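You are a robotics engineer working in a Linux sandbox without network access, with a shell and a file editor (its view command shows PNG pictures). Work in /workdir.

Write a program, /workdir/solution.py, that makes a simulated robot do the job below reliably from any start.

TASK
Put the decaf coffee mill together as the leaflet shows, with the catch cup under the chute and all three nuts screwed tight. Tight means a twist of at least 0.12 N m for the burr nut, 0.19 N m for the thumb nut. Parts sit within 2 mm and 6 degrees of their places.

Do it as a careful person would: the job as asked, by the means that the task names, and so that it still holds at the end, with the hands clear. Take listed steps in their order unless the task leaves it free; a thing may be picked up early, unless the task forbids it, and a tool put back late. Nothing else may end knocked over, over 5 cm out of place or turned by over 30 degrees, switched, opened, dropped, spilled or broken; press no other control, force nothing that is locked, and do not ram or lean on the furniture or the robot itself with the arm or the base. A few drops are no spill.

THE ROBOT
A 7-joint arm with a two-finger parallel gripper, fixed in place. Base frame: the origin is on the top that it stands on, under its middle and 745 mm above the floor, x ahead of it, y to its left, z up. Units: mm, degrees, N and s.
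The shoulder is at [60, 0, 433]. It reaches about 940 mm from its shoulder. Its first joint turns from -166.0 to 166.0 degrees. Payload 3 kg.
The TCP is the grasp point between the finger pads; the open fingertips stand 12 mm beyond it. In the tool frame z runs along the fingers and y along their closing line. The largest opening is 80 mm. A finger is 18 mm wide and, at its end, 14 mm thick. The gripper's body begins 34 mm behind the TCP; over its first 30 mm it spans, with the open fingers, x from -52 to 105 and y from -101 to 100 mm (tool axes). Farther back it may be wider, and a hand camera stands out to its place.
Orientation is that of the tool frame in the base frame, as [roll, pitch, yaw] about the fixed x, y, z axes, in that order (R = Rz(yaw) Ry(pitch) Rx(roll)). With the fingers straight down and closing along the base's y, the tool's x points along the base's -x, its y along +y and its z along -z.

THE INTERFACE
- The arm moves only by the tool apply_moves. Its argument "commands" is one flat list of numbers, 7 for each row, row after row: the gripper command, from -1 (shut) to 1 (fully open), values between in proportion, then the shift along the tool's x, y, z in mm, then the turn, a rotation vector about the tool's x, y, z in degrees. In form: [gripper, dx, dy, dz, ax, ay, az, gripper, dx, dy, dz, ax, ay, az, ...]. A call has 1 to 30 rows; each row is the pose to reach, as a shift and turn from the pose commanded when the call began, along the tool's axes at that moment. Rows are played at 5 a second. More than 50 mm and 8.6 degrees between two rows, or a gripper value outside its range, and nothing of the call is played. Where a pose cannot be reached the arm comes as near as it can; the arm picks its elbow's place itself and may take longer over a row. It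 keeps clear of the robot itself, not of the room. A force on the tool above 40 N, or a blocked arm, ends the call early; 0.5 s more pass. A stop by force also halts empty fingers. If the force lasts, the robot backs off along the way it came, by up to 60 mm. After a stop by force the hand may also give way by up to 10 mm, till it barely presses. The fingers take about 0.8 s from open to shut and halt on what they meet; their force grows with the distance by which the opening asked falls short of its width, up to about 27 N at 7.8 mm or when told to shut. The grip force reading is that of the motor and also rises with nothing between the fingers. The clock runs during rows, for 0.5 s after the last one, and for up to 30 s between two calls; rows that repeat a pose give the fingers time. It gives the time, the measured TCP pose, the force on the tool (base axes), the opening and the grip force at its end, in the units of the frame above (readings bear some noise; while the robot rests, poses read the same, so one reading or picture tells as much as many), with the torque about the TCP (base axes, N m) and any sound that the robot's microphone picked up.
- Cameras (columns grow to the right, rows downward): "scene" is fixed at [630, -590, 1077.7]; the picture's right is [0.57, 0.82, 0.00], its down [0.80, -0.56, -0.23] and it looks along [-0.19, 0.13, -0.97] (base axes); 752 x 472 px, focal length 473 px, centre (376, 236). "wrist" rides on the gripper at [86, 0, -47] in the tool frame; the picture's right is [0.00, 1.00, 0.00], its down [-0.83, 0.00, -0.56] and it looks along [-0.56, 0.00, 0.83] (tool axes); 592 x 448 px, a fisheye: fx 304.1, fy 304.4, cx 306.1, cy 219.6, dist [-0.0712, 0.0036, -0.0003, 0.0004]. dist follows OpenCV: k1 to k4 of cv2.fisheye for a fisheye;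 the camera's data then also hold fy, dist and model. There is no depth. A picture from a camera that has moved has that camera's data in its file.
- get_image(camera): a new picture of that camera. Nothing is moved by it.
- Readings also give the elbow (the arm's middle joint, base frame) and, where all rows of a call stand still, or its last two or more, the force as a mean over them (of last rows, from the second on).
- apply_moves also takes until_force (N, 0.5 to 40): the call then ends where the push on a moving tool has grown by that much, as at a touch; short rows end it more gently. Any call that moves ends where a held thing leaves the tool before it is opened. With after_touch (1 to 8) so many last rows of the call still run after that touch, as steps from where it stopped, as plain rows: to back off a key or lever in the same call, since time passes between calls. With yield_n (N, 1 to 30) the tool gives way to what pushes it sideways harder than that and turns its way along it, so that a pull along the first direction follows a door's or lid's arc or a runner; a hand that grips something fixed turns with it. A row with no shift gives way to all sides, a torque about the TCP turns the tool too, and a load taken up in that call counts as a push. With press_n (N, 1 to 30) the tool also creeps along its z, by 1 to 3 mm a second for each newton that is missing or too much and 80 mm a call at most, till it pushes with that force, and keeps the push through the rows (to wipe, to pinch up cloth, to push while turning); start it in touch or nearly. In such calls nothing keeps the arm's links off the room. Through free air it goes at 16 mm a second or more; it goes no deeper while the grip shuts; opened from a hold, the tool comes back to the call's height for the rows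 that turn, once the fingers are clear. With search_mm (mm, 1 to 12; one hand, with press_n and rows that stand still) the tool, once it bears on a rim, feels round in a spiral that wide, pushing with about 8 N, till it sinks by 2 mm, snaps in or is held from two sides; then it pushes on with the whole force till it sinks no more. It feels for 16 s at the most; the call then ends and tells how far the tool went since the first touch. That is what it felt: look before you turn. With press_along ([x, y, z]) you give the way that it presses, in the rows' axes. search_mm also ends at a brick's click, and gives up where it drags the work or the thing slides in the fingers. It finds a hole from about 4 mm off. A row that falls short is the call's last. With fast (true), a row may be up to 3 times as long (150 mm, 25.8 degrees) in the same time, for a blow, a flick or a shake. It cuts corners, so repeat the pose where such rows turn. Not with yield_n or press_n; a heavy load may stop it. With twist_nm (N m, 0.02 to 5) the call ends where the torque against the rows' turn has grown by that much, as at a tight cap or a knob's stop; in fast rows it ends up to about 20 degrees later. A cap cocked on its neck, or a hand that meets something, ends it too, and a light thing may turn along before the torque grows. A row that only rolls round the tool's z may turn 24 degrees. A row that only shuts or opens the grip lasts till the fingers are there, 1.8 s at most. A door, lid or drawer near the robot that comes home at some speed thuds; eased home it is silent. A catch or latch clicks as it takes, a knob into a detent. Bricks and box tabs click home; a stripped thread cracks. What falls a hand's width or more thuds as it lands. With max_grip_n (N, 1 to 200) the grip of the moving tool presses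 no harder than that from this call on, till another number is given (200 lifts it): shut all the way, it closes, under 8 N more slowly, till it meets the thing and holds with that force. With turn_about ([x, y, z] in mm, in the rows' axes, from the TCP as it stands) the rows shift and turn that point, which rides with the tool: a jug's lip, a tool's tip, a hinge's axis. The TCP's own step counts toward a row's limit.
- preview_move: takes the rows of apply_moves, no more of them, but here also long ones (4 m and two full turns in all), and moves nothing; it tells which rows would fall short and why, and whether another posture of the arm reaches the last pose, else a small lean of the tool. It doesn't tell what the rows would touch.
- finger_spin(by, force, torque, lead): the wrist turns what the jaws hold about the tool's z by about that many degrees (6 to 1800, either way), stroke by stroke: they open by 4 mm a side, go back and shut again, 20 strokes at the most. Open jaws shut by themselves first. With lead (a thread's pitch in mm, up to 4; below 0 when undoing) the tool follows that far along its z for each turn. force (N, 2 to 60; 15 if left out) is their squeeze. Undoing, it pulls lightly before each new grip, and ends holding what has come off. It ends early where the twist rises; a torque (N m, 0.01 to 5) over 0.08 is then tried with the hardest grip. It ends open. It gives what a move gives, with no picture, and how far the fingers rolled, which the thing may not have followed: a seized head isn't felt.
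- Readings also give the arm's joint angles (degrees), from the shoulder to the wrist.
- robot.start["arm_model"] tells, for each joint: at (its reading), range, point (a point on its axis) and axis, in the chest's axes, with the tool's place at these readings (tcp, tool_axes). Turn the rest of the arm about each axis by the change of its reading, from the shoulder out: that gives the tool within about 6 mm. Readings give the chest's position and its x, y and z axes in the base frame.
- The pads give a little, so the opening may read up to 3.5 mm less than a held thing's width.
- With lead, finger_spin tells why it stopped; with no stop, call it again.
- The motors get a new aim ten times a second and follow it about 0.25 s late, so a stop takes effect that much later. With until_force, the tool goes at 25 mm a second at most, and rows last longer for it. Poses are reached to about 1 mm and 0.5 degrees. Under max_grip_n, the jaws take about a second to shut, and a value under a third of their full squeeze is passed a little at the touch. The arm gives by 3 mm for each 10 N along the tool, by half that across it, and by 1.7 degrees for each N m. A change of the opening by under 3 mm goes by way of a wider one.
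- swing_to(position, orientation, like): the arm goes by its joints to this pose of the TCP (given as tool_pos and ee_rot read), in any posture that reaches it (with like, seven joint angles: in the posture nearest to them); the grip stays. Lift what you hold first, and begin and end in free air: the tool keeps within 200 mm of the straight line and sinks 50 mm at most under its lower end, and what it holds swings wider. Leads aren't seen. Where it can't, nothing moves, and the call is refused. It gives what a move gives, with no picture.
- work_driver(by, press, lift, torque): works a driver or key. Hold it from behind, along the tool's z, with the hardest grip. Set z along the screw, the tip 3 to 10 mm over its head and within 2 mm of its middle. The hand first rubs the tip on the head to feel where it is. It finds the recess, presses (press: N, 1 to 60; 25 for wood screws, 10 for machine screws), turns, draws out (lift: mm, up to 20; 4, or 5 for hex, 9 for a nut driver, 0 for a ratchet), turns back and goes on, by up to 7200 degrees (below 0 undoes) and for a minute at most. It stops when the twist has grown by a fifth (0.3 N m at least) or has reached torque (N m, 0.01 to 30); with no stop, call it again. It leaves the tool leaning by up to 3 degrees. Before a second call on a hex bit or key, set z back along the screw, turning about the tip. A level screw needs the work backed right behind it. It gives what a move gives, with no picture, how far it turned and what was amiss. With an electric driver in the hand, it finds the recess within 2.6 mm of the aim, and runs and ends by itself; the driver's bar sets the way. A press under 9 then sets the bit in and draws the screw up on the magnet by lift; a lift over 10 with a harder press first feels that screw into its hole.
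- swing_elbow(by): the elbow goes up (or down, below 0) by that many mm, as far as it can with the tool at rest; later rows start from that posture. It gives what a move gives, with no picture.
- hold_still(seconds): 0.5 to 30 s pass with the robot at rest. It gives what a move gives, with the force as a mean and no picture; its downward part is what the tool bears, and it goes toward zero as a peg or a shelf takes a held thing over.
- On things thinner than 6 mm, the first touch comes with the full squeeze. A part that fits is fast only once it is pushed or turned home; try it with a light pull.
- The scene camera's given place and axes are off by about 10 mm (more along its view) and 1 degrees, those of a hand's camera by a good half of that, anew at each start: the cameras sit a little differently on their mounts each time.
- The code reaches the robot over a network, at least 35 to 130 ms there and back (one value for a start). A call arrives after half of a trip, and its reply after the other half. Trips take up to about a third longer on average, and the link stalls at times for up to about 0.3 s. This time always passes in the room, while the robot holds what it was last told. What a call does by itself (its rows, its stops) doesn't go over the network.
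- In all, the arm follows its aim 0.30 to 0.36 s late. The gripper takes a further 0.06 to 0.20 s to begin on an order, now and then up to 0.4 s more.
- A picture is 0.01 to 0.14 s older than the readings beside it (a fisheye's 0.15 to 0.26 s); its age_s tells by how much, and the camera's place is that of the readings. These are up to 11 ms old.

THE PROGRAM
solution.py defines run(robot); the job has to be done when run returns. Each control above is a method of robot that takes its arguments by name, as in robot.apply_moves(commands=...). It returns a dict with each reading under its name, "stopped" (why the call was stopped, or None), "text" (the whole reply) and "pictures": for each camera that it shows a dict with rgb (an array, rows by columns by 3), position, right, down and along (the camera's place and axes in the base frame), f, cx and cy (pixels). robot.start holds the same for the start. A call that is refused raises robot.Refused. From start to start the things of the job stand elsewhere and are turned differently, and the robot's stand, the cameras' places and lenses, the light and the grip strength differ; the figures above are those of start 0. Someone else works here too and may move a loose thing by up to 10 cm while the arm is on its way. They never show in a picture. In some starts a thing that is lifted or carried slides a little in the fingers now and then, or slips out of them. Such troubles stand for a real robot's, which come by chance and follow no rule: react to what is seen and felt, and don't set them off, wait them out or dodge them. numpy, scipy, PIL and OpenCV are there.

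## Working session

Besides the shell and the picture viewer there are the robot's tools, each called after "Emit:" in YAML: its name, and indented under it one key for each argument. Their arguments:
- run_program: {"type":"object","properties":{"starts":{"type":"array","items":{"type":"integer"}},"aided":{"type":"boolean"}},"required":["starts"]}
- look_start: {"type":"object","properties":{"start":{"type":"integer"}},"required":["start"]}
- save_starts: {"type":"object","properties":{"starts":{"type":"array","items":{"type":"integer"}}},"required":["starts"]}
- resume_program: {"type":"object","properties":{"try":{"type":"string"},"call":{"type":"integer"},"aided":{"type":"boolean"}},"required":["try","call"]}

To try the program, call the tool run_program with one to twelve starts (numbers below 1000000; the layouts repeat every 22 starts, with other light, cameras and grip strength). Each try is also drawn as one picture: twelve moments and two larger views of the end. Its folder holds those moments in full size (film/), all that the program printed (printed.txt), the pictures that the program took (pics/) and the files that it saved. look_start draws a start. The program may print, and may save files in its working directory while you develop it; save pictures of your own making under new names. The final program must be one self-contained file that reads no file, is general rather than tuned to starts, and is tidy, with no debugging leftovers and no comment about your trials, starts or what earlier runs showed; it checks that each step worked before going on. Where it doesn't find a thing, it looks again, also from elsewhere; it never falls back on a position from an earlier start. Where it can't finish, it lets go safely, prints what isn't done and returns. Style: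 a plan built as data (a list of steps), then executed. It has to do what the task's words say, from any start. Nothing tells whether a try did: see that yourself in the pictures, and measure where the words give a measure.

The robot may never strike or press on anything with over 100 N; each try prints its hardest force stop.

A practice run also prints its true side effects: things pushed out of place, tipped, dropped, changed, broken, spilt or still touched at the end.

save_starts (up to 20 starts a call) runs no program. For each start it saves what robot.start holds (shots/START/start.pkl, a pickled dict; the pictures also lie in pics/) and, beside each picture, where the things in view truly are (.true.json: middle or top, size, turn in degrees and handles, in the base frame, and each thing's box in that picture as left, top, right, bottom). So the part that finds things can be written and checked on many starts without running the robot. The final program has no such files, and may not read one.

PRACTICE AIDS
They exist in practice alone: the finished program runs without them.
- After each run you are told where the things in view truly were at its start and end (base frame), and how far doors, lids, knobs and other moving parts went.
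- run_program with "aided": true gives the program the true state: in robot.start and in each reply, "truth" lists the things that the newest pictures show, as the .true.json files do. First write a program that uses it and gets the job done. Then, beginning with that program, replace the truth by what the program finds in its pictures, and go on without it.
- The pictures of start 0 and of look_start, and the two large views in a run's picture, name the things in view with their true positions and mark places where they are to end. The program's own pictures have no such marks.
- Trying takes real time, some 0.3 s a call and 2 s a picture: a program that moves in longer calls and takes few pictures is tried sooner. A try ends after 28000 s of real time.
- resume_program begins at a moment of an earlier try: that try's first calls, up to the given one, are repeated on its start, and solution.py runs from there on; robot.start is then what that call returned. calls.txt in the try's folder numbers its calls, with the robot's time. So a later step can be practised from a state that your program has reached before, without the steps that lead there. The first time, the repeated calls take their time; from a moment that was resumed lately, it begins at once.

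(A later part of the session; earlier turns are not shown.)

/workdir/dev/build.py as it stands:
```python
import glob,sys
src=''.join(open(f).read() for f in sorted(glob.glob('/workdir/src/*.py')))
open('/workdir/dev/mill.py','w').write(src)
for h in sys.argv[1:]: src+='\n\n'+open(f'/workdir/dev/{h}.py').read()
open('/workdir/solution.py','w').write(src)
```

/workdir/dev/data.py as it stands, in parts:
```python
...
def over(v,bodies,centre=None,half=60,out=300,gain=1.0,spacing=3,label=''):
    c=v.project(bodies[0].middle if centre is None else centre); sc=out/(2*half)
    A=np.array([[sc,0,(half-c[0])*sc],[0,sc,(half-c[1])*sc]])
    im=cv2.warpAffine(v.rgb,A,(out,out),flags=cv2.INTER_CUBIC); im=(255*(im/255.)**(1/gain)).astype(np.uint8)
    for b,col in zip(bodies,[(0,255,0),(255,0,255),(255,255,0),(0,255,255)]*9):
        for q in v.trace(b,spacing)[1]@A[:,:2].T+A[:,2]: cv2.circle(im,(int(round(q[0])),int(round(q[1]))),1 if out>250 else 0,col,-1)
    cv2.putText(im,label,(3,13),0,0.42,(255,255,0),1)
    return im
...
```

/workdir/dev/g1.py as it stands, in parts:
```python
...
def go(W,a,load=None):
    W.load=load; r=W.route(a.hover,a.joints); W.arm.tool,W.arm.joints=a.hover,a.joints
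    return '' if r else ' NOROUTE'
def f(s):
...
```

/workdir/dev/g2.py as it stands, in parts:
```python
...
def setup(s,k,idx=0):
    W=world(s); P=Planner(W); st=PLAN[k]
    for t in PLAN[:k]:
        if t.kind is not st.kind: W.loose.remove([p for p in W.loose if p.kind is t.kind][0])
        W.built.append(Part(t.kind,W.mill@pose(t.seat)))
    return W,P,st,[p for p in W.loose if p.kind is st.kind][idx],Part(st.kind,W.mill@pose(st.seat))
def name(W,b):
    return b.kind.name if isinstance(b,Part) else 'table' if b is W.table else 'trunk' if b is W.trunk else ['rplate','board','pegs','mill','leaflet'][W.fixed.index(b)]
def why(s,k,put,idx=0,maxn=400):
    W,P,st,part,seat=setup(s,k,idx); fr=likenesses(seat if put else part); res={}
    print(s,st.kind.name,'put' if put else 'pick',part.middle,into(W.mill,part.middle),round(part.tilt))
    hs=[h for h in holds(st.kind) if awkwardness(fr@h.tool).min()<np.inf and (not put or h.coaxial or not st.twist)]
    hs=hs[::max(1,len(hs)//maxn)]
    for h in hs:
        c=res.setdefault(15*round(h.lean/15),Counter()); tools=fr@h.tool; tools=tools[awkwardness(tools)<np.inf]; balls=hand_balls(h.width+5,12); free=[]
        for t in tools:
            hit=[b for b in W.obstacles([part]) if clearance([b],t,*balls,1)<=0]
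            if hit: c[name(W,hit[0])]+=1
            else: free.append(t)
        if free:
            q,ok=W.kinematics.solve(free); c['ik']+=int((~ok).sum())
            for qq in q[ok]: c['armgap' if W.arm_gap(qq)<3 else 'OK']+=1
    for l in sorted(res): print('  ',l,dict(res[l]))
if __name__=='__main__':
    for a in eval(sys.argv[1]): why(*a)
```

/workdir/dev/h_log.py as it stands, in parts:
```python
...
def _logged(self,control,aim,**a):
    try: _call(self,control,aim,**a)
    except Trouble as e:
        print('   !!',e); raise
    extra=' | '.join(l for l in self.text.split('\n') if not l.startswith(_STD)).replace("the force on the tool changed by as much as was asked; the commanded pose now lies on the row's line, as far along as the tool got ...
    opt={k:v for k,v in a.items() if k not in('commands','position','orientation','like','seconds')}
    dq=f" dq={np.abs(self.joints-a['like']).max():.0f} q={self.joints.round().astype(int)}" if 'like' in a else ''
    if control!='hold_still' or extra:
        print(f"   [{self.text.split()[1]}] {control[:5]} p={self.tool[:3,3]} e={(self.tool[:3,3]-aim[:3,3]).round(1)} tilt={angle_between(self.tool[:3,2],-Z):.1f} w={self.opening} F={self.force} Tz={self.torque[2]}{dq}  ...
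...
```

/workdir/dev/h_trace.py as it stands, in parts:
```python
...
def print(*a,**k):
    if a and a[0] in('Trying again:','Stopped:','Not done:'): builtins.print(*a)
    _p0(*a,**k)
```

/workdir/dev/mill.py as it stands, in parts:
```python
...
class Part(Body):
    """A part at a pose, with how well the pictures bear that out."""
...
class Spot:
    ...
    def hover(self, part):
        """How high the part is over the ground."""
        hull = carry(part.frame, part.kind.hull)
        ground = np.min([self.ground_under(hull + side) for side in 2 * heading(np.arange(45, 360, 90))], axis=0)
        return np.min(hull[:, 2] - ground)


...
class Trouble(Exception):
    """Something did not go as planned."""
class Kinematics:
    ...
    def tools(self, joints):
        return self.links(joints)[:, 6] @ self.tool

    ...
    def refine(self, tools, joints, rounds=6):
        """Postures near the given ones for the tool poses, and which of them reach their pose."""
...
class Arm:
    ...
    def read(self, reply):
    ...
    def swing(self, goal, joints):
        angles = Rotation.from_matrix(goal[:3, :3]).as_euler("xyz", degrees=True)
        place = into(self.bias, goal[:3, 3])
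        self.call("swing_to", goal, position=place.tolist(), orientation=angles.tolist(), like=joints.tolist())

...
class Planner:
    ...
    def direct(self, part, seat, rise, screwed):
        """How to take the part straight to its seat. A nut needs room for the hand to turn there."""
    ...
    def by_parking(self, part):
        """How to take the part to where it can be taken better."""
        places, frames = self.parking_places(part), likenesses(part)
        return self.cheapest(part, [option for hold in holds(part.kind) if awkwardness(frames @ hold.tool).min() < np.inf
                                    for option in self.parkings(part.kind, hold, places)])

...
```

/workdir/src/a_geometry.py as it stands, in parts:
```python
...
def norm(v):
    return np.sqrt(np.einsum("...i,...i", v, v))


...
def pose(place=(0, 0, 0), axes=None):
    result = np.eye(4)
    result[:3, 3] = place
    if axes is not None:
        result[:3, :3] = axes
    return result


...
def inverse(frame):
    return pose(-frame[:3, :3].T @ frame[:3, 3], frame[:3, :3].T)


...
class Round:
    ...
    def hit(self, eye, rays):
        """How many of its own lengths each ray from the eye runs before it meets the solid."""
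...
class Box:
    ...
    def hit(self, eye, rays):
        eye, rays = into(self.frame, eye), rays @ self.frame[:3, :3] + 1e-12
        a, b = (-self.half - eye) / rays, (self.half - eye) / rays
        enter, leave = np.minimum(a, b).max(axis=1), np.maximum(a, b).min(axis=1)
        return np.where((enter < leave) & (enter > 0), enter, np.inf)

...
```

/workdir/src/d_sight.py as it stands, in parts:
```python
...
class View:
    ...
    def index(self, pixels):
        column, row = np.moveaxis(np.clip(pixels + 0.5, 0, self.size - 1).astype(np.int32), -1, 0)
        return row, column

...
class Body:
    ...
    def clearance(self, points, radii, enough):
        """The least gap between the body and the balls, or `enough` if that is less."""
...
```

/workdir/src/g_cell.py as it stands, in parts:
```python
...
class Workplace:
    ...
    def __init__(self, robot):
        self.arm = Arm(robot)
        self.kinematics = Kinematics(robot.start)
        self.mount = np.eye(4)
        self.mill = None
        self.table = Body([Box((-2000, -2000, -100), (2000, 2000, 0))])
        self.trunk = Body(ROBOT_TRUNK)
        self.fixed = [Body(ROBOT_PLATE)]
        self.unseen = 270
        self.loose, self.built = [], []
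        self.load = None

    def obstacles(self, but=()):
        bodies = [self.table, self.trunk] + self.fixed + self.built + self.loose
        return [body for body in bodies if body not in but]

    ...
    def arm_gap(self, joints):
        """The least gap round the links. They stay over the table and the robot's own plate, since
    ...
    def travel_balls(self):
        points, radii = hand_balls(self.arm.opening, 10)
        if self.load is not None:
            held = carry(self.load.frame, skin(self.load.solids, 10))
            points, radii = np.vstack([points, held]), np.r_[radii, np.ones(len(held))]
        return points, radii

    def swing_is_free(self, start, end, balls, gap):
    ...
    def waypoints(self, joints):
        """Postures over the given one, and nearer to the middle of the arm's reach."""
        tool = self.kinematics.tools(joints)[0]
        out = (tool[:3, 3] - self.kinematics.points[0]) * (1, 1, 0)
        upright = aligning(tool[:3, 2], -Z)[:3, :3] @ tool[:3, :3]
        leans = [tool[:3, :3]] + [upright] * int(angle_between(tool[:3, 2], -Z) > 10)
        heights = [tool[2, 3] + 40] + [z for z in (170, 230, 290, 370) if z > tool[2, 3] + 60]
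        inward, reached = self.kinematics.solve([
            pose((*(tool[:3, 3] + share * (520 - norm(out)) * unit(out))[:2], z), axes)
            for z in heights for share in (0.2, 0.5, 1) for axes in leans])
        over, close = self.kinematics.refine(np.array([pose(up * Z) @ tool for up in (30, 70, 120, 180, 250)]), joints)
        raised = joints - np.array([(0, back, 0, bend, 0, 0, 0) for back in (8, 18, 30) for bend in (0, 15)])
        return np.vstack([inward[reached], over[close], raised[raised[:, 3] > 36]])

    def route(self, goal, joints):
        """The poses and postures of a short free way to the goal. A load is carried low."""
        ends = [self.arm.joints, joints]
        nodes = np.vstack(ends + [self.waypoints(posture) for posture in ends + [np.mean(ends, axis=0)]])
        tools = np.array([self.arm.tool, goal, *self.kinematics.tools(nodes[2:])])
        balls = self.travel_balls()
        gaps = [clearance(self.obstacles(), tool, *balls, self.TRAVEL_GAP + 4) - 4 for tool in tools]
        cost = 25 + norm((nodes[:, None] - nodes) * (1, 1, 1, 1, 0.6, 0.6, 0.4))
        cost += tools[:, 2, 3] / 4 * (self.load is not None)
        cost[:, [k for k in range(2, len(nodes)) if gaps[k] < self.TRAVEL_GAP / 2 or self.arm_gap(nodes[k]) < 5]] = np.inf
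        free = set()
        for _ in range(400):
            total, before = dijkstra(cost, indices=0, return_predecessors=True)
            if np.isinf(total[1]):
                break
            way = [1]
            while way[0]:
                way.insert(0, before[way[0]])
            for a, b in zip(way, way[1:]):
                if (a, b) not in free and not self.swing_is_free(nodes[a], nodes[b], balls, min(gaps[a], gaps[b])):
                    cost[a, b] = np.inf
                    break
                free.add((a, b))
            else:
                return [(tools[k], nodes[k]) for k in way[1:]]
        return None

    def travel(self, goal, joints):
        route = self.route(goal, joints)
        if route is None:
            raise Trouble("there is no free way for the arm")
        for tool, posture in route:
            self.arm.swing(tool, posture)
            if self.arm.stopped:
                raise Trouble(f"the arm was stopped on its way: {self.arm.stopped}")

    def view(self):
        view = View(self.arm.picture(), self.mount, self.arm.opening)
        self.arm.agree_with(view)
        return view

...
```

Emit:
run_program:
  starts: [14,9]
  aided: true

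```text
start 14: the program ran to its end; ended at 572 s after 226 calls; force stops 0; side effects: mill spring2 is still touched; picture: runs/016_start14/film.png
truly, at the start (base frame, mm): catch cup middle [404.0, -744.0, 43.0], turned 161.0 degrees; sweeper wheel middle [408.0, -537.0, 20.0], turned 144.0 degrees; cone burr middle [217.0, -732.0, 22.0], turned -81.0 degrees; burr chamber middle [301.0, -683.0, 28.0], turned -109.0 degrees; ring burr middle [175.0, -660.0, 23.0], turned 115.0 degrees; bridge plate middle [185.0, -260.0, 28.0], turned 90.0 degrees; spring middle [370.0, -262.0, 35.0], turned 63.0 degrees; spring middle [249.0, -54.0, 23.0], turned -56.0 degrees; hopper middle [263.0, -296.0, 52.0], turned 94.0 degrees; hopper lid middle [399.0, -115.0, 28.0], turned 44.0 degrees; burr nut middle [428.0, -379.0, 8.0], turned -144.0 degrees; thumb nut middle [357.0, -379.0, 19.0], turned -133.0 degrees; thumb nut middle [90.0, -298.0, 7.0], turned -22.0 degrees; mill base middle [226.0, -425.0, 100.0], turned 90.0 degrees; blue parts board middle [265.0, -425.0, 14.0], turned 90.0 degrees
truly, at the end (base frame, mm): catch cup middle [268.0, -425.0, 58.0], turned 27.0 degrees; cone burr middle [195.0, -425.0, 152.0], turned 54.0 degrees; burr chamber middle [213.0, -425.0, 136.0], turned 90.0 degrees; ring burr middle [195.0, -425.0, 155.0], turned 100.0 degrees; bridge plate middle [185.0, -260.0, 28.0], turned 90.0 degrees; spring middle [195.0, -468.0, 143.0], turned -177.0 degrees; spring middle [351.0, -73.0, 146.0], turned -57.0 degrees; hopper middle [263.0, -296.0, 52.0], turned 94.0 degrees; hopper lid middle [399.0, -115.0, 28.0], turned 44.0 degrees; burr nut middle [195.0, -425.0, 170.0], turned -66.0 degrees; thumb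 nut middle [357.0, -379.0, 19.0], turned -133.0 degrees; thumb nut middle [90.0, -298.0, 7.0], turned -22.0 degrees; mill base middle [226.0, -425.0, 100.0], turned 90.0 degrees; blue parts board middle [265.0, -425.0, 14.0], turned 90.0 degrees
Trying again: swing_to was refused: it found no way there; nothing moved
Stopped: swing_to was refused: it found no way there; nothing moved
Not done: slide a spring onto the right post
Not done: slide the bridge plate onto both posts
Not done: screw a thumb nut onto the left post
Not done: screw a thumb nut onto the right post
Not done: set the hopper into the bridge plate
Not done: put the lid on the hopper

start 9: the program ran to its end; ended at 742 s after 293 calls; force stops 0; side effects: mill bridge is still touched; picture: runs/016_start9/film.png
truly, at the start (base frame, mm): catch cup middle [589.0, -292.0, 43.0], turned 145.0 degrees; sweeper wheel middle [526.0, 126.0, 20.0], turned 147.0 degrees; cone burr middle [670.0, -18.0, 22.0], turned 121.0 degrees; burr chamber middle [657.0, -222.0, 28.0], turned 52.0 degrees; ring burr middle [813.0, -245.0, 13.0], turned 150.0 degrees; bridge plate middle [315.0, 18.0, 28.0], turned 135.0 degrees; spring middle [586.0, -46.0, 35.0], turned 172.0 degrees; spring middle [342.0, -122.0, 23.0], turned 137.0 degrees; hopper middle [430.0, 150.0, 52.0], turned 63.0 degrees; hopper lid middle [288.0, 231.0, 28.0], turned 47.0 degrees; burr nut middle [753.0, -100.0, 20.0], turned -129.0 degrees; thumb nut middle [484.0, -202.0, 19.0], turned -66.0 degrees; thumb nut middle [487.0, 196.0, 7.0], turned -135.0 degrees; mill base middle [460.0, -70.0, 100.0], turned 135.0 degrees; blue parts board middle [488.0, -42.0, 14.0], turned 135.0 degrees
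truly, at the end (base frame, mm): catch cup middle [490.0, -41.0, 58.0], turned -155.0 degrees; cone burr middle [438.0, -92.0, 152.0], turned -89.0 degrees; burr chamber middle [450.0, -80.0, 136.0], turned 135.0 degrees; ring burr middle [437.0, -92.0, 155.0], turned -18.0 degrees; bridge plate middle [315.0, 18.0, 73.0], turned 135.0 degrees; spring middle [469.0, -122.0, 143.0], turned -45.0 degrees; spring middle [407.0, -61.0, 143.0], turned -117.0 degrees; hopper middle [430.0, 151.0, 52.0], turned 63.0 degrees; hopper lid middle [288.0, 231.0, 28.0], turned 47.0 degrees; burr nut middle [438.0, -92.0, 170.0], turned 65.0 degrees; thumb nut middle [484.0, -202.0, 19.0], turned -66.0 degrees; thumb nut middle [487.0, 196.0, 7.0], turned -135.0 degrees; mill base middle [460.0, -70.0, 100.0], turned 135.0 degrees; blue parts board middle [488.0, -42.0, 14.0], turned 135.0 degrees
Trying again: the spring sits askew in the fingers
Trying again: there is no free way for the arm
Stopped: there is no room to set the bridge plate down
Not done: slide the bridge plate onto both posts
Not done: screw a thumb nut onto the left post
Not done: screw a thumb nut onto the right post
Not done: set the hopper into the bridge plate
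Not done: put the lid on the hopper
```

```bash
cd /workdir; cat > dev/lg.sh <<'EOF'
#!/bin/bash
# brief log: lg.sh run [pattern-from]
grep -v "^   \[" $1/log.txt | grep -v "^Done" | sed 's/  */ /g; s/\[ /[/g' | cut -c1-${2:-150}
EOF
chmod +x dev/lg.sh; dev/lg.sh runs/016_start9 | grep -v "^ take" ; grep -n -B4 -A8 '!!' runs/016_start14/log.txt | cut -c1-200 | head -24
```

```text
== set the catch cup into its ring cpu 0
 examine (1s): catch cup [589.4 -291.6 43. ] tilt 0.0 sc 0.97 pic3 TRUE d=[-0.4 -0.4 0. ] tilt 0
 direct (5s): hold lean -10 at [0.52 0. 55.45] c0.9 pick lean -10 c0.0 o68 put lean -10 c0.8
 look_in_hand (0s): moved [-1.1 0.1 -0.1] turned [-0. 0.6 -0.2] catch cup [588. -291.2 88.6] tilt 0.9 sc 0.92 pic5 TRUE d=[1. -0.8 -0.6] tilt 0
 look_in_hand (0s): moved [-0. -0.1 0. ] turned [-0. 0. 0.] catch cup [489.1 -41.5 80. ] tilt 0.7 sc 0.96 pic6 TRUE d=[-0.1 0.5 0. ] tilt 0
 check [-0.1 0.2 -0.2] z 27.3 catch cup [489.5 -40.4 58.3] tilt 0.3 sc 0.91 pic7 TRUE d=[0.5 -0.6 -0.3] tilt 1
== slide the sweeper wheel onto the shaft cpu 10
 examine (1s): sweeper wheel [526.3 126.2 19.9] tilt 0.0 sc 1.04 pic10 TRUE d=[-0.3 -0.2 0.1] tilt 0
 direct (3s): hold lean 0 at [0. 0. 21.5] c1.4 pick lean 0 c0.0 o34 put lean 0 c0.4
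 look_in_hand (0s): moved [-0. -0. -0.1] turned [-0. -0. 0.] sweeper wheel [526.2 125.9 64.3] tilt 0.0 sc 0.95 pic12 TRUE d=[-0.2 -0.9 0.7] tilt 0
 look_in_hand (0s): moved [-0. -0. -0.1] turned [-0. -0. 0.] sweeper wheel [439.1 -91.6 201.7] tilt 0.3 sc 0.91 pic13 TRUE d=[-1.1 -0.4 0.3] tilt 0
 check [0.1 -0. -0.3] z 125.7 sweeper wheel [438.6 -91.7 133.6] tilt 0.1 sc 0.95 pic14 TRUE d=[-0.6 -0.3 0.4] tilt 0
== slide the cone burr onto the shaft cpu 16
 examine (2s): cone burr [670.4 -18. 22. ] tilt 0.0 sc 0.95 pic17 TRUE d=[-0.4 0. -0. ] tilt 0
 direct (3s): hold lean 0 at [0. 0. 13.5] c1.6 pick lean 0 c0.0 o45.6 put lean 0 c0.0
 look_in_hand (0s): moved [0. 0. 0.] turned [-0. -0. 0.] cone burr [669.1 -17.7 67.2] tilt 0.0 sc 0.77 pic19 TRUE d=[-0.1 -0.3 -0.2] tilt 0
 look_in_hand (0s): moved [-0. -0. 0.] turned [-0. -0. 0.] cone burr [439.3 -92.1 203.8] tilt 0.1 sc 0.83 pic20 TRUE d=[-0.3 0.1 0.2] tilt 0
 check [-0. -0.1 0.2] z 141.7 cone burr [438.5 -91.8 151.7] tilt 0.0 sc 0.76 pic21 TRUE d=[-0.5 -0.2 0.3] tilt 0
== screw the burr nut onto the shaft cpu 24
 examine (2s): burr nut [753.3 -99.5 20. ] tilt 0.0 sc 1.12 pic24 TRUE d=[-0.3 -0.5 0. ] tilt 0
 direct (3s): hold lean 0 at [0. 0. 13.5] c0.7 pick lean 0 c0.0 o38 put lean 0 c0.2
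 look_in_hand (0s): moved [-0. -0. -0.] turned [0. -0. -0.] burr nut [753.6 -99.7 64. ] tilt 0.0 sc 0.85 pic26 TRUE d=[-0.6 -0.3 -0. ] tilt 0
 look_in_hand (0s): moved [-0. -0. -0.] turned [0. 0. 0.] burr nut [439. -91.5 201.7] tilt 0.3 sc 1.13 pic27 TRUE d=[0. -0.5 -0.7] tilt 0
 check [0.1 0.1 -0. ] z 162.7 burr nut [438.6 -91.6 170.6] tilt 0.1 sc 1.11 pic28 TRUE d=[-0.6 -0.4 -0.6] tilt 0
== set the burr chamber on, its chute over the cup cpu 31
 examine (2s): burr chamber [656.8 -221.9 27.9] tilt 0.0 sc 0.98 pic31 TRUE d=[0.2 -0.1 0.1] tilt 0
 direct (7s): hold lean 0 at [-0. -0. 31.5] c0.8 pick lean 0 c0.0 o74 put lean 0 c0.5
 look_in_hand (0s): moved [-0. 0. -0.1] turned [0. 0. 0.] burr chamber [657.1 -221.8 73. ] tilt 0.0 sc 1.03 pic33 TRUE d=[-0.1 -0.2 0. ] tilt 0
 look_in_hand (0s): moved [-0. 0. 0.] turned [0. -0. 0.] burr chamber [451.2 -78.9 212. ] tilt 0.5 sc 0.99 pic34 TRUE d=[-0.2 -0.1 -0. ] tilt 0
 check [0. 0.2 -0.2] z 119.8 burr chamber [450.9 -79.1 135.7] tilt 0.1 sc 0.94 pic35 TRUE d=[-0.9 -0.9 0.3] tilt 0
== set the ring burr into the chamber cpu 43
 examine (3s): ring burr [812.8 -245.2 12.5] tilt 5.9 sc 1.06 pic38 TRUE d=[0.2 -0.8 0.5] tilt 5
 direct (4s): hold lean 15 at [-0.78 0. 21.4 ] c0.8 pick lean 9 c0.1 o70 put lean 15 c0.6
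 look_in_hand (0s): moved [0.5 0.3 -0.1] turned [0. -3.8 -0.4] ring burr [812. -245.1 56.9] tilt 2.6 sc 1.01 pic40 TRUE d=[-0. -0.9 0.1] tilt 4
 look_in_hand (0s): moved [-0. 0. -0.1] turned [0. 0. 0.] ring burr [438.9 -91.9 206.8] tilt 3.7 sc 0.99 pic41 TRUE d=[-0.9 -0.1 0.2] tilt 2
 check [-0.1 -0. 0.3] z 142.8 ring burr [438.5 -91.7 153.7] tilt 0.1 sc 1.08 pic42 TRUE d=[-1.5 -0.3 1.3] tilt 0
== slide a spring onto the left post cpu 54
 examine (2s): spring [586.3 -45.6 35. ] tilt 0.0 sc 1.20 pic45 TRUE d=[-0.3 -0.4 -0. ] tilt 0
 direct (5s): hold lean 0 at [0. 0. 39.5] c0.7 pick lean 0 c0.0 o30.8 put lean 0 c0.3
 look_in_hand (0s): moved [-0.3 0.1 -0.4] turned [0. 7.6 0.2] spring [586.6 -45.8 79.9] tilt 7.6 sc 1.33 pic47 TRUE d=[0.4 -0.2 -0.9] tilt 0
 look_in_hand (0s): moved [0. -0. 0.] turned [0. 0. 0.] spring [469.8 -123.2 227.4] tilt 7.6 sc 1.36 pic48 TRUE d=[-0.8 -0.8 -0.4] tilt 0
 check [0.1 0.1 -0.1] z 119.9 spring [469.7 -122.8 142.9] tilt 0.0 sc 1.11 pic49 TRUE d=[-0.7 0.8 0.1] tilt 0
== slide a spring onto the right post cpu 63
 examine (21s): spring [341.8 -121.9 23. ] tilt 0.0 sc 1.05 pic52 TRUE d=[0.2 -0.1 -0. ] tilt 0
 direct (4s): hold lean -5 at [0.26 0. 39.49] c0.7 pick lean -5 c0.6 o30.8 put lean -5 c0.4
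 look_in_hand (0s): moved [-2.4 0.1 -0.3] turned [0. 8.8 0.1] spring [343.2 -120.8 68.6] tilt 8.8 sc 1.30 pic54 TRUE d=[-2.2 -2.2 -0.6] tilt 0
 look_in_hand (0s): moved [0. -0. 0.] turned [0. 0. 0.] spring [405. -59.5 228.9] tilt 8.8 sc 1.31 pic55 TRUE d=[2. -1.5 -0.9] tilt 0
Trying again: the spring sits askew in the fingers
 look_in_hand (0s): moved [-6.4 -0. -1. ] turned [0.1 26. 0.3] spring [692.9 -184.3 80. ] tilt 24.9 sc 1.21 pic56 TRUE d=[-8.9 -0.7 0. ] tilt 10
 examine (2s): spring [679.4 -184.7 35. ] tilt 0.0 sc 1.24 pic59 TRUE d=[-0.4 -0.3 -0. ] tilt 0
 direct (3s): hold lean 0 at [0. 0. 39.5] c0.7 pick lean 0 c0.0 o30.8 put lean 0 c0.3
 look_in_hand (0s): moved [0. 0. 0.] turned [0. 0. 0.] spring [678.5 -184.4 80.4] tilt 0.0 sc 1.27 pic61 TRUE d=[0.5 -0.6 0.6] tilt 0
 look_in_hand (0s): moved [-0. -0. -0.] turned [-0. -0. -0.] spring [407.7 -60.7 228.4] tilt 0.2 sc 1.36 pic62 TRUE d=[-0.7 -0.3 -0.4] tilt 0
 check [-0. 0. -0.] z 120.0 spring [407.5 -60.6 143. ] tilt 0.1 sc 1.05 pic63 TRUE d=[-0.5 -0.4 0. ] tilt 0
== slide the bridge plate onto both posts cpu 106
 examine (2s): bridge plate [315. 18.1 27.9] tilt 0.0 sc 1.06 pic66 TRUE d=[0. -0.1 0.1] tilt 0
 direct (3s): hold lean 5 at [-0.26 0. 7.49] c1.0 pick lean 5 c0.1 o72 put lean 5 c0.2
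 look_in_hand (0s): moved [-0. 0.1 -0.2] turned [0. 0. 0.1] bridge plate [315.1 18. 73. ] tilt 0.1 sc 1.02 pic68 TRUE d=[-0.1 0. 0. ] tilt 0
Trying again: there is no free way for the arm
Stopped: there is no room to set the bridge plate down
Not done: slide the bridge plate onto both posts
Not done: screw a thumb nut onto the left post
Not done: screw a thumb nut onto the right post
Not done: set the hopper into the bridge plate
Not done: put the lid on the hopper
173-   [563.8] apply p=[250.   -55.08  88.41] e=[ 0.9 -0.1 -0.1] tilt=5.0 w=14.1 F=[-1.1 -0.7  0.4] Tz=-0.01  
174- look_in_hand (0s): moved [-0.  0. -0.] turned [ 0. -0. -0.] spring [249.5 -54.8  68.1] tilt 0.1 sc 1.13 pic54 TRUE d=[-0.5 -0.2 -0.1] tilt 0
175-   [566.7] swing p=[294.79 -62.8  118.42] e=[-0.   0.3 -0.5] tilt=3.8 w=14.1 F=[-0.4  0.2 -0.3] Tz=-0.01 dq=0 q=[-10  19   7 157 140  -2  66]  
176-   [567.9] swing p=[345.09 -72.4  166.02] e=[ 0.3 -0.   0.2] tilt=13.4 w=14.1 F=[-0.5  0.   0.3] Tz=0.02 dq=1 q=[-11   9   8 157 139  -2  66]  
177:   !! swing_to was refused: it found no way there; nothing moved
178-Trying again: swing_to was refused: it found no way there; nothing moved
179:   !! swing_to was refused: it found no way there; nothing moved
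180-Stopped: swing_to was refused: it found no way there; nothing moved
181:   !! swing_to was refused: it found no way there; nothing moved
182-Not done: slide a spring onto the right post
183-Not done: slide the bridge plate onto both posts
184-Not done: screw a thumb nut onto the left post
185-Not done: screw a thumb nut onto the right post
186-Not done: set the hopper into the bridge plate
187-Not done: put the lid on the hopper
```

```bash
cd /workdir && dev/lg.sh runs/016_start14 | grep "look_in" | grep -v "turned \[-*0\. -*0\. -*0\.\]"; cd dev; cat > g5.py <<'EOF'
from g2 import *
s,k=int(sys.argv[1]),int(sys.argv[2])
W,P,st,part,seat=setup(s,k)
h,a,b=P.direct(part,seat,st.entry-st.seat[2]+18,st.twist>0) or P.by_parking(part)
W.arm.opening=h.width; W.loose.remove(part); W.load=Part(st.kind,inverse(h.tool)); balls=W.travel_balls()
for e in (a,b):
    g0=clearance(W.obstacles(),e.hover,*balls,26)-4; print(e.hover[:3,3],e.joints.round(),g0,W.arm_gap(e.joints))
    for qq in W.waypoints(e.joints)[-11:]:
        v=W.kinematics.tools(qq)[0]; g=clearance(W.obstacles(),v,*balls,26)-4
        print('  ',v[:3,3].round(),qq.round(),round(g),round(W.arm_gap(qq)),W.swing_is_free(qq,e.joints,balls,min(g,g0)))
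W.arm.tool,W.arm.joints=a.hover,a.joints
f=W.swing_is_free; n=[0,0]
def g(*x):
    r=f(*x); n[int(r)]+=1; return r
W.swing_is_free=g; t=time.time()
r=W.route(b.hover,b.joints); print(n,time.time()-t,r and [(x[0][:3,3].round(),x[1].round()) for x in r])
EOF
python3 g5.py 9 8
```

```text
 look_in_hand (0s): moved [-1. 0.5 -0.7] turned [-0. 0.1 -0.4] catch cup [404.6 -745.1 88.9] tilt 0.1 sc 1.13 pic5 TRUE d=[-0.6 1.1 -0.9] tilt 0
 look_in_hand (0s): moved [0.6 0.1 1.7] turned [-0. 0.3 -0. ] burr nut [195.3 -425.7 201.2] tilt 0.5 sc 0.79 pic27 TRUE d=[-0.3 0.7 -1.2] tilt 0
 look_in_hand (0s): moved [0. -0.1 -0.1] turned [-0. 0. 0.1] burr chamber [302.3 -683.7 73.7] tilt 0.0 sc 0.98 pic33 TRUE d=[-0.3 0.7 -0.7] tilt 0
 look_in_hand (0s): moved [-0.7 0. -0. ] turned [-0. -0.3 0. ] ring burr [174.5 -659.2 68.1] tilt 0.3 sc 1.03 pic40 TRUE d=[-0.5 0.2 -0.1] tilt 0
[315.09  17.97  76.49] [ -5.  27.   2. 171. -10. -14.  52.] 22 20.02257001267123
   [368.  22. 370.] [  3. -38.  -0. 163.   4.  59.  45.] 22 38 False
   [447.  27. 370.] [  3. -22.  -0. 150.   4.  55.  45.] 22 38 False
   [579.  36. 370.] [  3.   1.   0. 126.   4.  56.  45.] 22 38 False
   [315.  18. 106.] [ -6.  18.  -3. 172. -34.  -7.  69.] 22 35 True
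   [315.  18. 327.] [-34. -57.  42. 172.  40.  68.  16.] 22 -6 False
   [362.  14. 115.] [ -5.  19.   2. 171. -10. -14.  52.] 8 32 True
   [511.   7. 167.] [ -5.  19.   2. 156. -10. -14.  52.] -4 38 False
   [412.  10. 172.] [ -5.   9.   2. 171. -10. -14.  52.] 11 38 False
   [550.   4. 249.] [ -5.   9.   2. 156. -10. -14.  52.] 22 38 False
   [459.   6. 251.] [ -5.  -3.   2. 171. -10. -14.  52.] 22 38 False
   [577.   1. 355.] [ -5.  -3.   2. 156. -10. -14.  52.] 22 38 False
[438.7  -91.88 212.49] [-14.   2.   0. 155.   6.  28.  26.] 13.05697772176832 38
   [439. -92. 242.] [-14.  -4.  -0. 155.   5.  33.  27.] 22 38 True
   [439. -92. 282.] [-14. -10.  -0. 154.   4.  40.  28.] 22 38 True
   [439. -92. 332.] [-14. -17.  -0. 152.   3.  49.  28.] 22 38 True
   [439. -92. 392.] [-14. -23.  -0. 147.   3.  60.  29.] 22 38 True
   [439. -92. 462.] [-15. -27.  -0. 140.   3.  71.  29.] 22 38 True
   [465. -98. 269.] [-14.  -6.   0. 155.   6.  28.  26.] 22 38 True
   [ 575. -126.  381.] [-14.  -6.   0. 140.   6.  28.  26.] 22 38 True
   [ 486. -104.  344.] [-14. -16.   0. 155.   6.  28.  26.] 22 38 True
   [ 576. -126.  474.] [-14. -16.   0. 140.   6.  28.  26.] 22 38 True
   [ 495. -106.  437.] [-14. -28.   0. 155.   6.  28.  26.] 22 38 True
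   [ 556. -121.  584.] [-14. -28.   0. 140.   6.  28.  26.] 22 38 True
[108, 1] 4.177296876907349 None
```

```bash
cd /workdir && python3 - <<'EOF'
s=open('src/g_cell.py').read()
i=s.index('        over, close = self.kin'); j=s.index('    def view(self)')
s=s[:i]+'''        over, close = self.kinematics.refine(np.array([pose(up * Z) @ tool for up in (30, 70, 120, 180, 250)]), joints)
        raised = joints - [(aside, back, 0, bend, 0, 0, 0) for back in (8, 18, 30)
                           for aside, bend in ((0, 0), (0, 15), (back, 5), (-back, 5))]
        return np.vstack([inward[reached], over[close], raised[raised[:, 3] > 36]])

    def route(self, goal, joints, gap):
        """The poses and postures of a short way to the goal that keeps the gap. A load goes low."""
        ends = [self.arm.joints, joints]
        nodes = np.vstack(ends + [self.waypoints(posture) for posture in ends + [np.mean(ends, axis=0)]])
        tools = np.array([self.arm.tool, goal, *self.kinematics.tools(nodes[2:])])
        balls = self.travel_balls()
        gaps = [clearance(self.obstacles(), tool, *balls, gap + 4) - 4 for tool in tools]
        cost = 25 + norm((nodes[:, None] - nodes) * (1, 1, 1, 1, 0.6, 0.6, 0.4))
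        cost += tools[:, 2, 3] / 4 * (self.load is not None)
        cost[:, [k for k in range(2, len(nodes)) if gaps[k] < 0.7 * gap or self.arm_gap(nodes[k]) < 5]] = np.inf
        for start, end in self.refused:
            cost[np.ix_(norm(nodes - start) < 10, norm(nodes - end) < 10)] = np.inf
        free = set()
        for _ in range(400):
            total, before = dijkstra(cost, indices=0, return_predecessors=True)
            if np.isinf(total[1]):
                break
            way = [1]
            while way[0]:
                way.insert(0, before[way[0]])
            for a, b in zip(way, way[1:]):
                if (a, b) not in free and not self.swing_is_free(nodes[a], nodes[b], balls, min(gaps[a], gaps[b])):
                    cost[a, b] = np.inf
                    break
                free.add((a, b))
            else:
                return [(tools[k], nodes[k]) for k in way[1:]]
        return None

    def travel(self, goal, joints):
        """Takes the tool to the goal, by another way where the robot refuses one."""
        for _ in range(8):
            route = self.route(goal, joints, self.TRAVEL_GAP) or self.route(goal, joints, self.TRAVEL_GAP / 2)
            if route is None:
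                break
            for tool, posture in route:
                try:
                    self.arm.swing(tool, posture)
                except Trouble:
                    self.refused.append((self.arm.joints, posture))
                    break
                if self.arm.stopped:
                    raise Trouble(f"the arm was stopped on its way: {self.arm.stopped}")
            else:
                return
        raise Trouble("there is no free way for the arm")

'''+s[j:]
s=s.replace("        self.load = None\n\n    def obst","        self.load = None\n        self.refused = []\n\n    def obst")
open('src/g_cell.py','w').write(s)
s=open('dev/g1.py').read()
s=s.replace("r=W.route(a.hover,a.joints);","r=W.route(a.hover,a.joints,22); r2=r or W.route(a.hover,a.joints,11);").replace("return '' if r else ' NOROUTE'","return '' if r else ' tight' if r2 else ' NOROUTE'")
open('dev/g1.py','w').write(s)
s=open('dev/h_log.py').read()
s=s.replace("print('   !!',e); raise","print('   !!',e,np.round(a.get('position',0)),np.round(a.get('like',0))); raise")
open('dev/h_log.py','w').write(s)
s=open('dev/g2.py').read()
s=s.replace("if hit: c[name(W,hit[0])]+=1","if W.table in hit or W.fixed[1] in hit: continue\n            if hit: c['+'.join(name(W,b)[:6] for b in hit)]+=1").replace("for l in sorted(res): print('  ',l,dict(res[l]))","for l in sorted(res):\n        if res[l]: print('  ',l,' '.join(f'{k}:{v}' for k,v in res[l].most_common(6) if v))")
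open('dev/g2.py','w').write(s)
EOF
python3 dev/build.py; cd dev; python3 g2.py "[(8,8,0),(8,9,0,0),(18,6,0,0),(18,6,0,1),(18,9,0,0),(15,9,0,0),(0,9,0,1),(7,9,0,1)]"
```

```text
8 bridge plate pick [208.71 123.66  27.9 ] [164.94   9.92  27.9 ] 0
   -30 rplate+mill:15 trunk+rplate:15 rplate:14 mill:7 trunk+rplate+pegs:4 trunk+rplate+hopper:3
   -15 rplate:43 trunk+rplate:15 rplate+mill:14 rplate+mill+spring:5 mill+burr c:2 mill+sweepe+burr c+spring:2
   0 rplate:48 trunk+rplate:16 rplate+mill:9 rplate+mill+spring:9 rplate+hopper:6 rplate+mill+burr c+spring:4
   15 rplate:46 trunk+rplate:14 rplate+mill+spring:9 rplate+mill:7 mill+spring:4 rplate+mill+burr c+spring:2
   30 rplate:48 trunk+rplate:21 mill:12 rplate+mill:5 trunk+rplate+hopper:5 rplate+hopper:4
   45 rplate:14 mill:14 trunk+rplate:8 rplate+hopper:8 trunk+rplate+hopper:7 rplate+mill:3
   60 rplate+hopper:4 mill+catch :3 rplate:2 trunk+rplate+hopper:2 mill:2 mill+catch +spring:1
8 thumb nut pick [178.85  21.82   7.  ] [113.99 103.03   7.  ] 0
   -30 trunk+rplate+leafle:56 rplate+pegs+mill:9 rplate:6 rplate+mill+leafle:5 trunk+rplate+pegs+mill:5 trunk+rplate+mill:2
   -15 trunk+rplate+leafle:72 trunk+rplate+mill:38 rplate+mill+leafle:24 rplate:18 rplate+leafle:17 trunk+rplate:16
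   0 trunk+rplate+leafle:100 trunk+rplate:99 trunk+rplate+mill:11 trunk+rplate+mill+leafle:8 rplate+leafle:2 rplate:2
   15 trunk+rplate+leafle:104 trunk+rplate:38 trunk+rplate+mill:31 trunk+rplate+mill+leafle:20 trunk+rplate+mill+leafle+spring:3
   30 trunk+rplate+leafle:87 trunk+rplate+mill:34 trunk+rplate:14 rplate+mill:10 trunk+rplate+pegs+mill:5 rplate+pegs+mill:3
   45 trunk+rplate+leafle:69 rplate+pegs+mill:8 trunk+rplate+pegs+mill:4 trunk+rplate+mill:3 rplate+mill:2 trunk+mill+leafle:1
   60 trunk+rplate+leafle:14
18 spring pick [209.6  460.91  35.  ] [  64.56 -215.63   35.  ] 0
   -60 OK:16 ik:5 hopper:1
   -45 OK:207 ik:92 mill+catch :16 hopper:11 mill:8 catch :1
   -30 OK:796 ik:149 catch :62 mill+catch :20 mill:9 hopper:9
   -15 OK:1104 catch :24
   0 OK:1104
   15 OK:1124 armgap:4
   30 OK:885 ik:171 armgap:43 catch :8
   45 OK:677 ik:163 catch :74 armgap:73
   60 OK:396 armgap:83 catch :81 ik:40
18 spring pick [-97.22 262.08  11.64] [371.65 -17.22  11.64] 89
   -90 trunk+rplate+hopper:26 trunk+rplate:20
   -75 trunk+rplate+hopper:25 trunk+rplate:18 rplate:2
   -60 trunk+rplate+hopper:17 rplate:11 trunk+rplate:3
   -45 trunk+rplate+hopper:15 rplate:8
   60 trunk+rplate+hopper:7 rplate:3 trunk+rplate:2
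   75 trunk+rplate+hopper:27 trunk+rplate:19 rplate:1
   90 trunk+rplate+hopper:26 trunk+rplate:20
18 thumb nut pick [253.52 144.24   7.  ] [ 21.07 101.09   7.  ] 0
   -30 rplate:15 leafle:15 rplate+leafle:14 rplate+mill:14 mill:8
   -15 rplate+mill:74 rplate+leafle:33 mill:17 rplate:17 leafle:7 rplate+mill+burr c:4
   0 rplate:69 rplate+mill:59 rplate+mill+burr c:37 rplate+leafle:8 rplate+mill+sweepe+burr c:6 mill:4
   15 rplate+mill:85 rplate+mill+burr c:31 mill:25 rplate+mill+sweepe+burr c:9 rplate+mill+burr c+spring:6
   30 rplate+mill:63 mill:36 rplate:8 armgap:6 rplate+mill+burr c:5 OK:1
   45 rplate+leafle:31 leafle:15 rplate+mill:11 armgap:10 rplate:8 mill:6
   60 rplate+leafle:7 leafle:5
15 thumb nut pick [205.97 137.67   7.  ] [169.01 107.04   7.  ] 0
   -30 rplate:70 trunk+rplate:27 rplate+pegs:15 ik:1 OK:1
   -15 rplate:255 rplate+pegs:10 trunk+rplate:5
   0 rplate:308
   15 rplate:258 trunk+rplate:4
   30 rplate:167 trunk+rplate:33 armgap:2 rplate+pegs:2
   45 rplate:100 trunk+rplate:14 rplate+pegs:8 OK:3
   60 rplate:11 trunk+rplate:3 mill:1 OK:1
0 thumb nut pick [ 145.22 -370.9     7.  ] [ 4.06 99.74  7.  ] 0
   -30 leafle:38 mill:22
   -15 mill:84 leafle:57 mill+burr c:5
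   0 leafle:59 mill+burr c:37 mill:24 mill+leafle:23 mill+sweepe+burr c:8 mill+sweepe:2
   15 mill+leafle:55 mill:40 mill+leafle+burr c:21 mill+burr c:11 mill+leafle+sweepe+burr c:8 mill+sweepe+burr c:5
   30 mill:67 mill+leafle:22 mill+leafle+burr c:14 leafle:13
   45 leafle:54 mill:15
   60 leafle:10
7 thumb nut pick [360.39 152.95   9.56] [64.79 91.74  9.56] 28
   -60 mill+hopper:3
   -45 mill+hopper:17 mill+burr c+hopper:4 mill:2 mill+sweepe+hopper:1 mill+sweepe+burr c+spring+hopper:1 mill+sweepe+burr c+hopper:1
   -30 mill+hopper:18 hopper:7 mill+burr c+hopper:5 mill+spring+hopper:3 mill+burr c:3 mill:2
   -15 mill+hopper:17 hopper:12 mill+burr c+hopper:5 mill+spring+hopper:1 mill+sweepe+burr c+hopper:1 mill+sweepe+burr c+spring+hopper:1
   0 hopper:38 mill+hopper:17
   15 hopper:57 leafle+hopper:10 mill+hopper:3 armgap:1
   30 hopper:21 mill+hopper:10 leafle+hopper:3 leafle:1
   45 mill+hopper:17 mill:6 mill+burr c+hopper:5 mill+sweepe+burr c+hopper:2 mill+sweepe+burr c+spring+hopper:2 hopper:1
   60 mill+hopper:13 mill:7 mill+burr c+hopper:4 mill+sweepe+burr c+spring+hopper:1 mill+sweepe+burr c+hopper:1 mill+burr c+spring+hopper:1
   75 mill+hopper:5 mill+burr c+hopper:1 mill:1 mill+sweepe+burr c+hopper:1
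```

```bash
cd /workdir; ls; wc -l src/*.py dev/*.py
```

```text
dev
pics
runs
shots
solution.py
src
start0
v
   280 src/a_geometry.py
    54 src/b_models.py
    74 src/c_parts.py
   295 src/d_sight.py
   211 src/e_find.py
   198 src/f_arm.py
   288 src/g_cell.py
   196 src/h_grasp.py
   187 src/i_hands.py
    46 src/j_plan.py
     5 dev/build.py
    50 dev/data.py
    17 dev/f1.py
    30 dev/f2.py
    20 dev/f3.py
    29 dev/f4.py
    27 dev/g1.py
    29 dev/g2.py
    12 dev/g3.py
    18 dev/g4.py
    16 dev/g5.py
     8 dev/h_known.py
    21 dev/h_log.py
    39 dev/h_low.py
     5 dev/h_quick.py
     8 dev/h_survey.py
    52 dev/h_trace.py
    51 dev/h_x1.py
    16 dev/h_x2.py
    12 dev/m1.py
    17 dev/m2.py
    25 dev/m3.py
    38 dev/m4.py
    12 dev/m5.py
    17 dev/m6.py
    18 dev/m7.py
   100 dev/meas.py
  1829 dev/mill.py
    40 dev/mini.py
     8 dev/p1.py
    27 dev/p2.py
    22 dev/p3.py
    20 dev/p4.py
    10 dev/t1.py
     3 dev/t2.py
    14 dev/t3.py
    12 dev/tile.py
  4506 total
```

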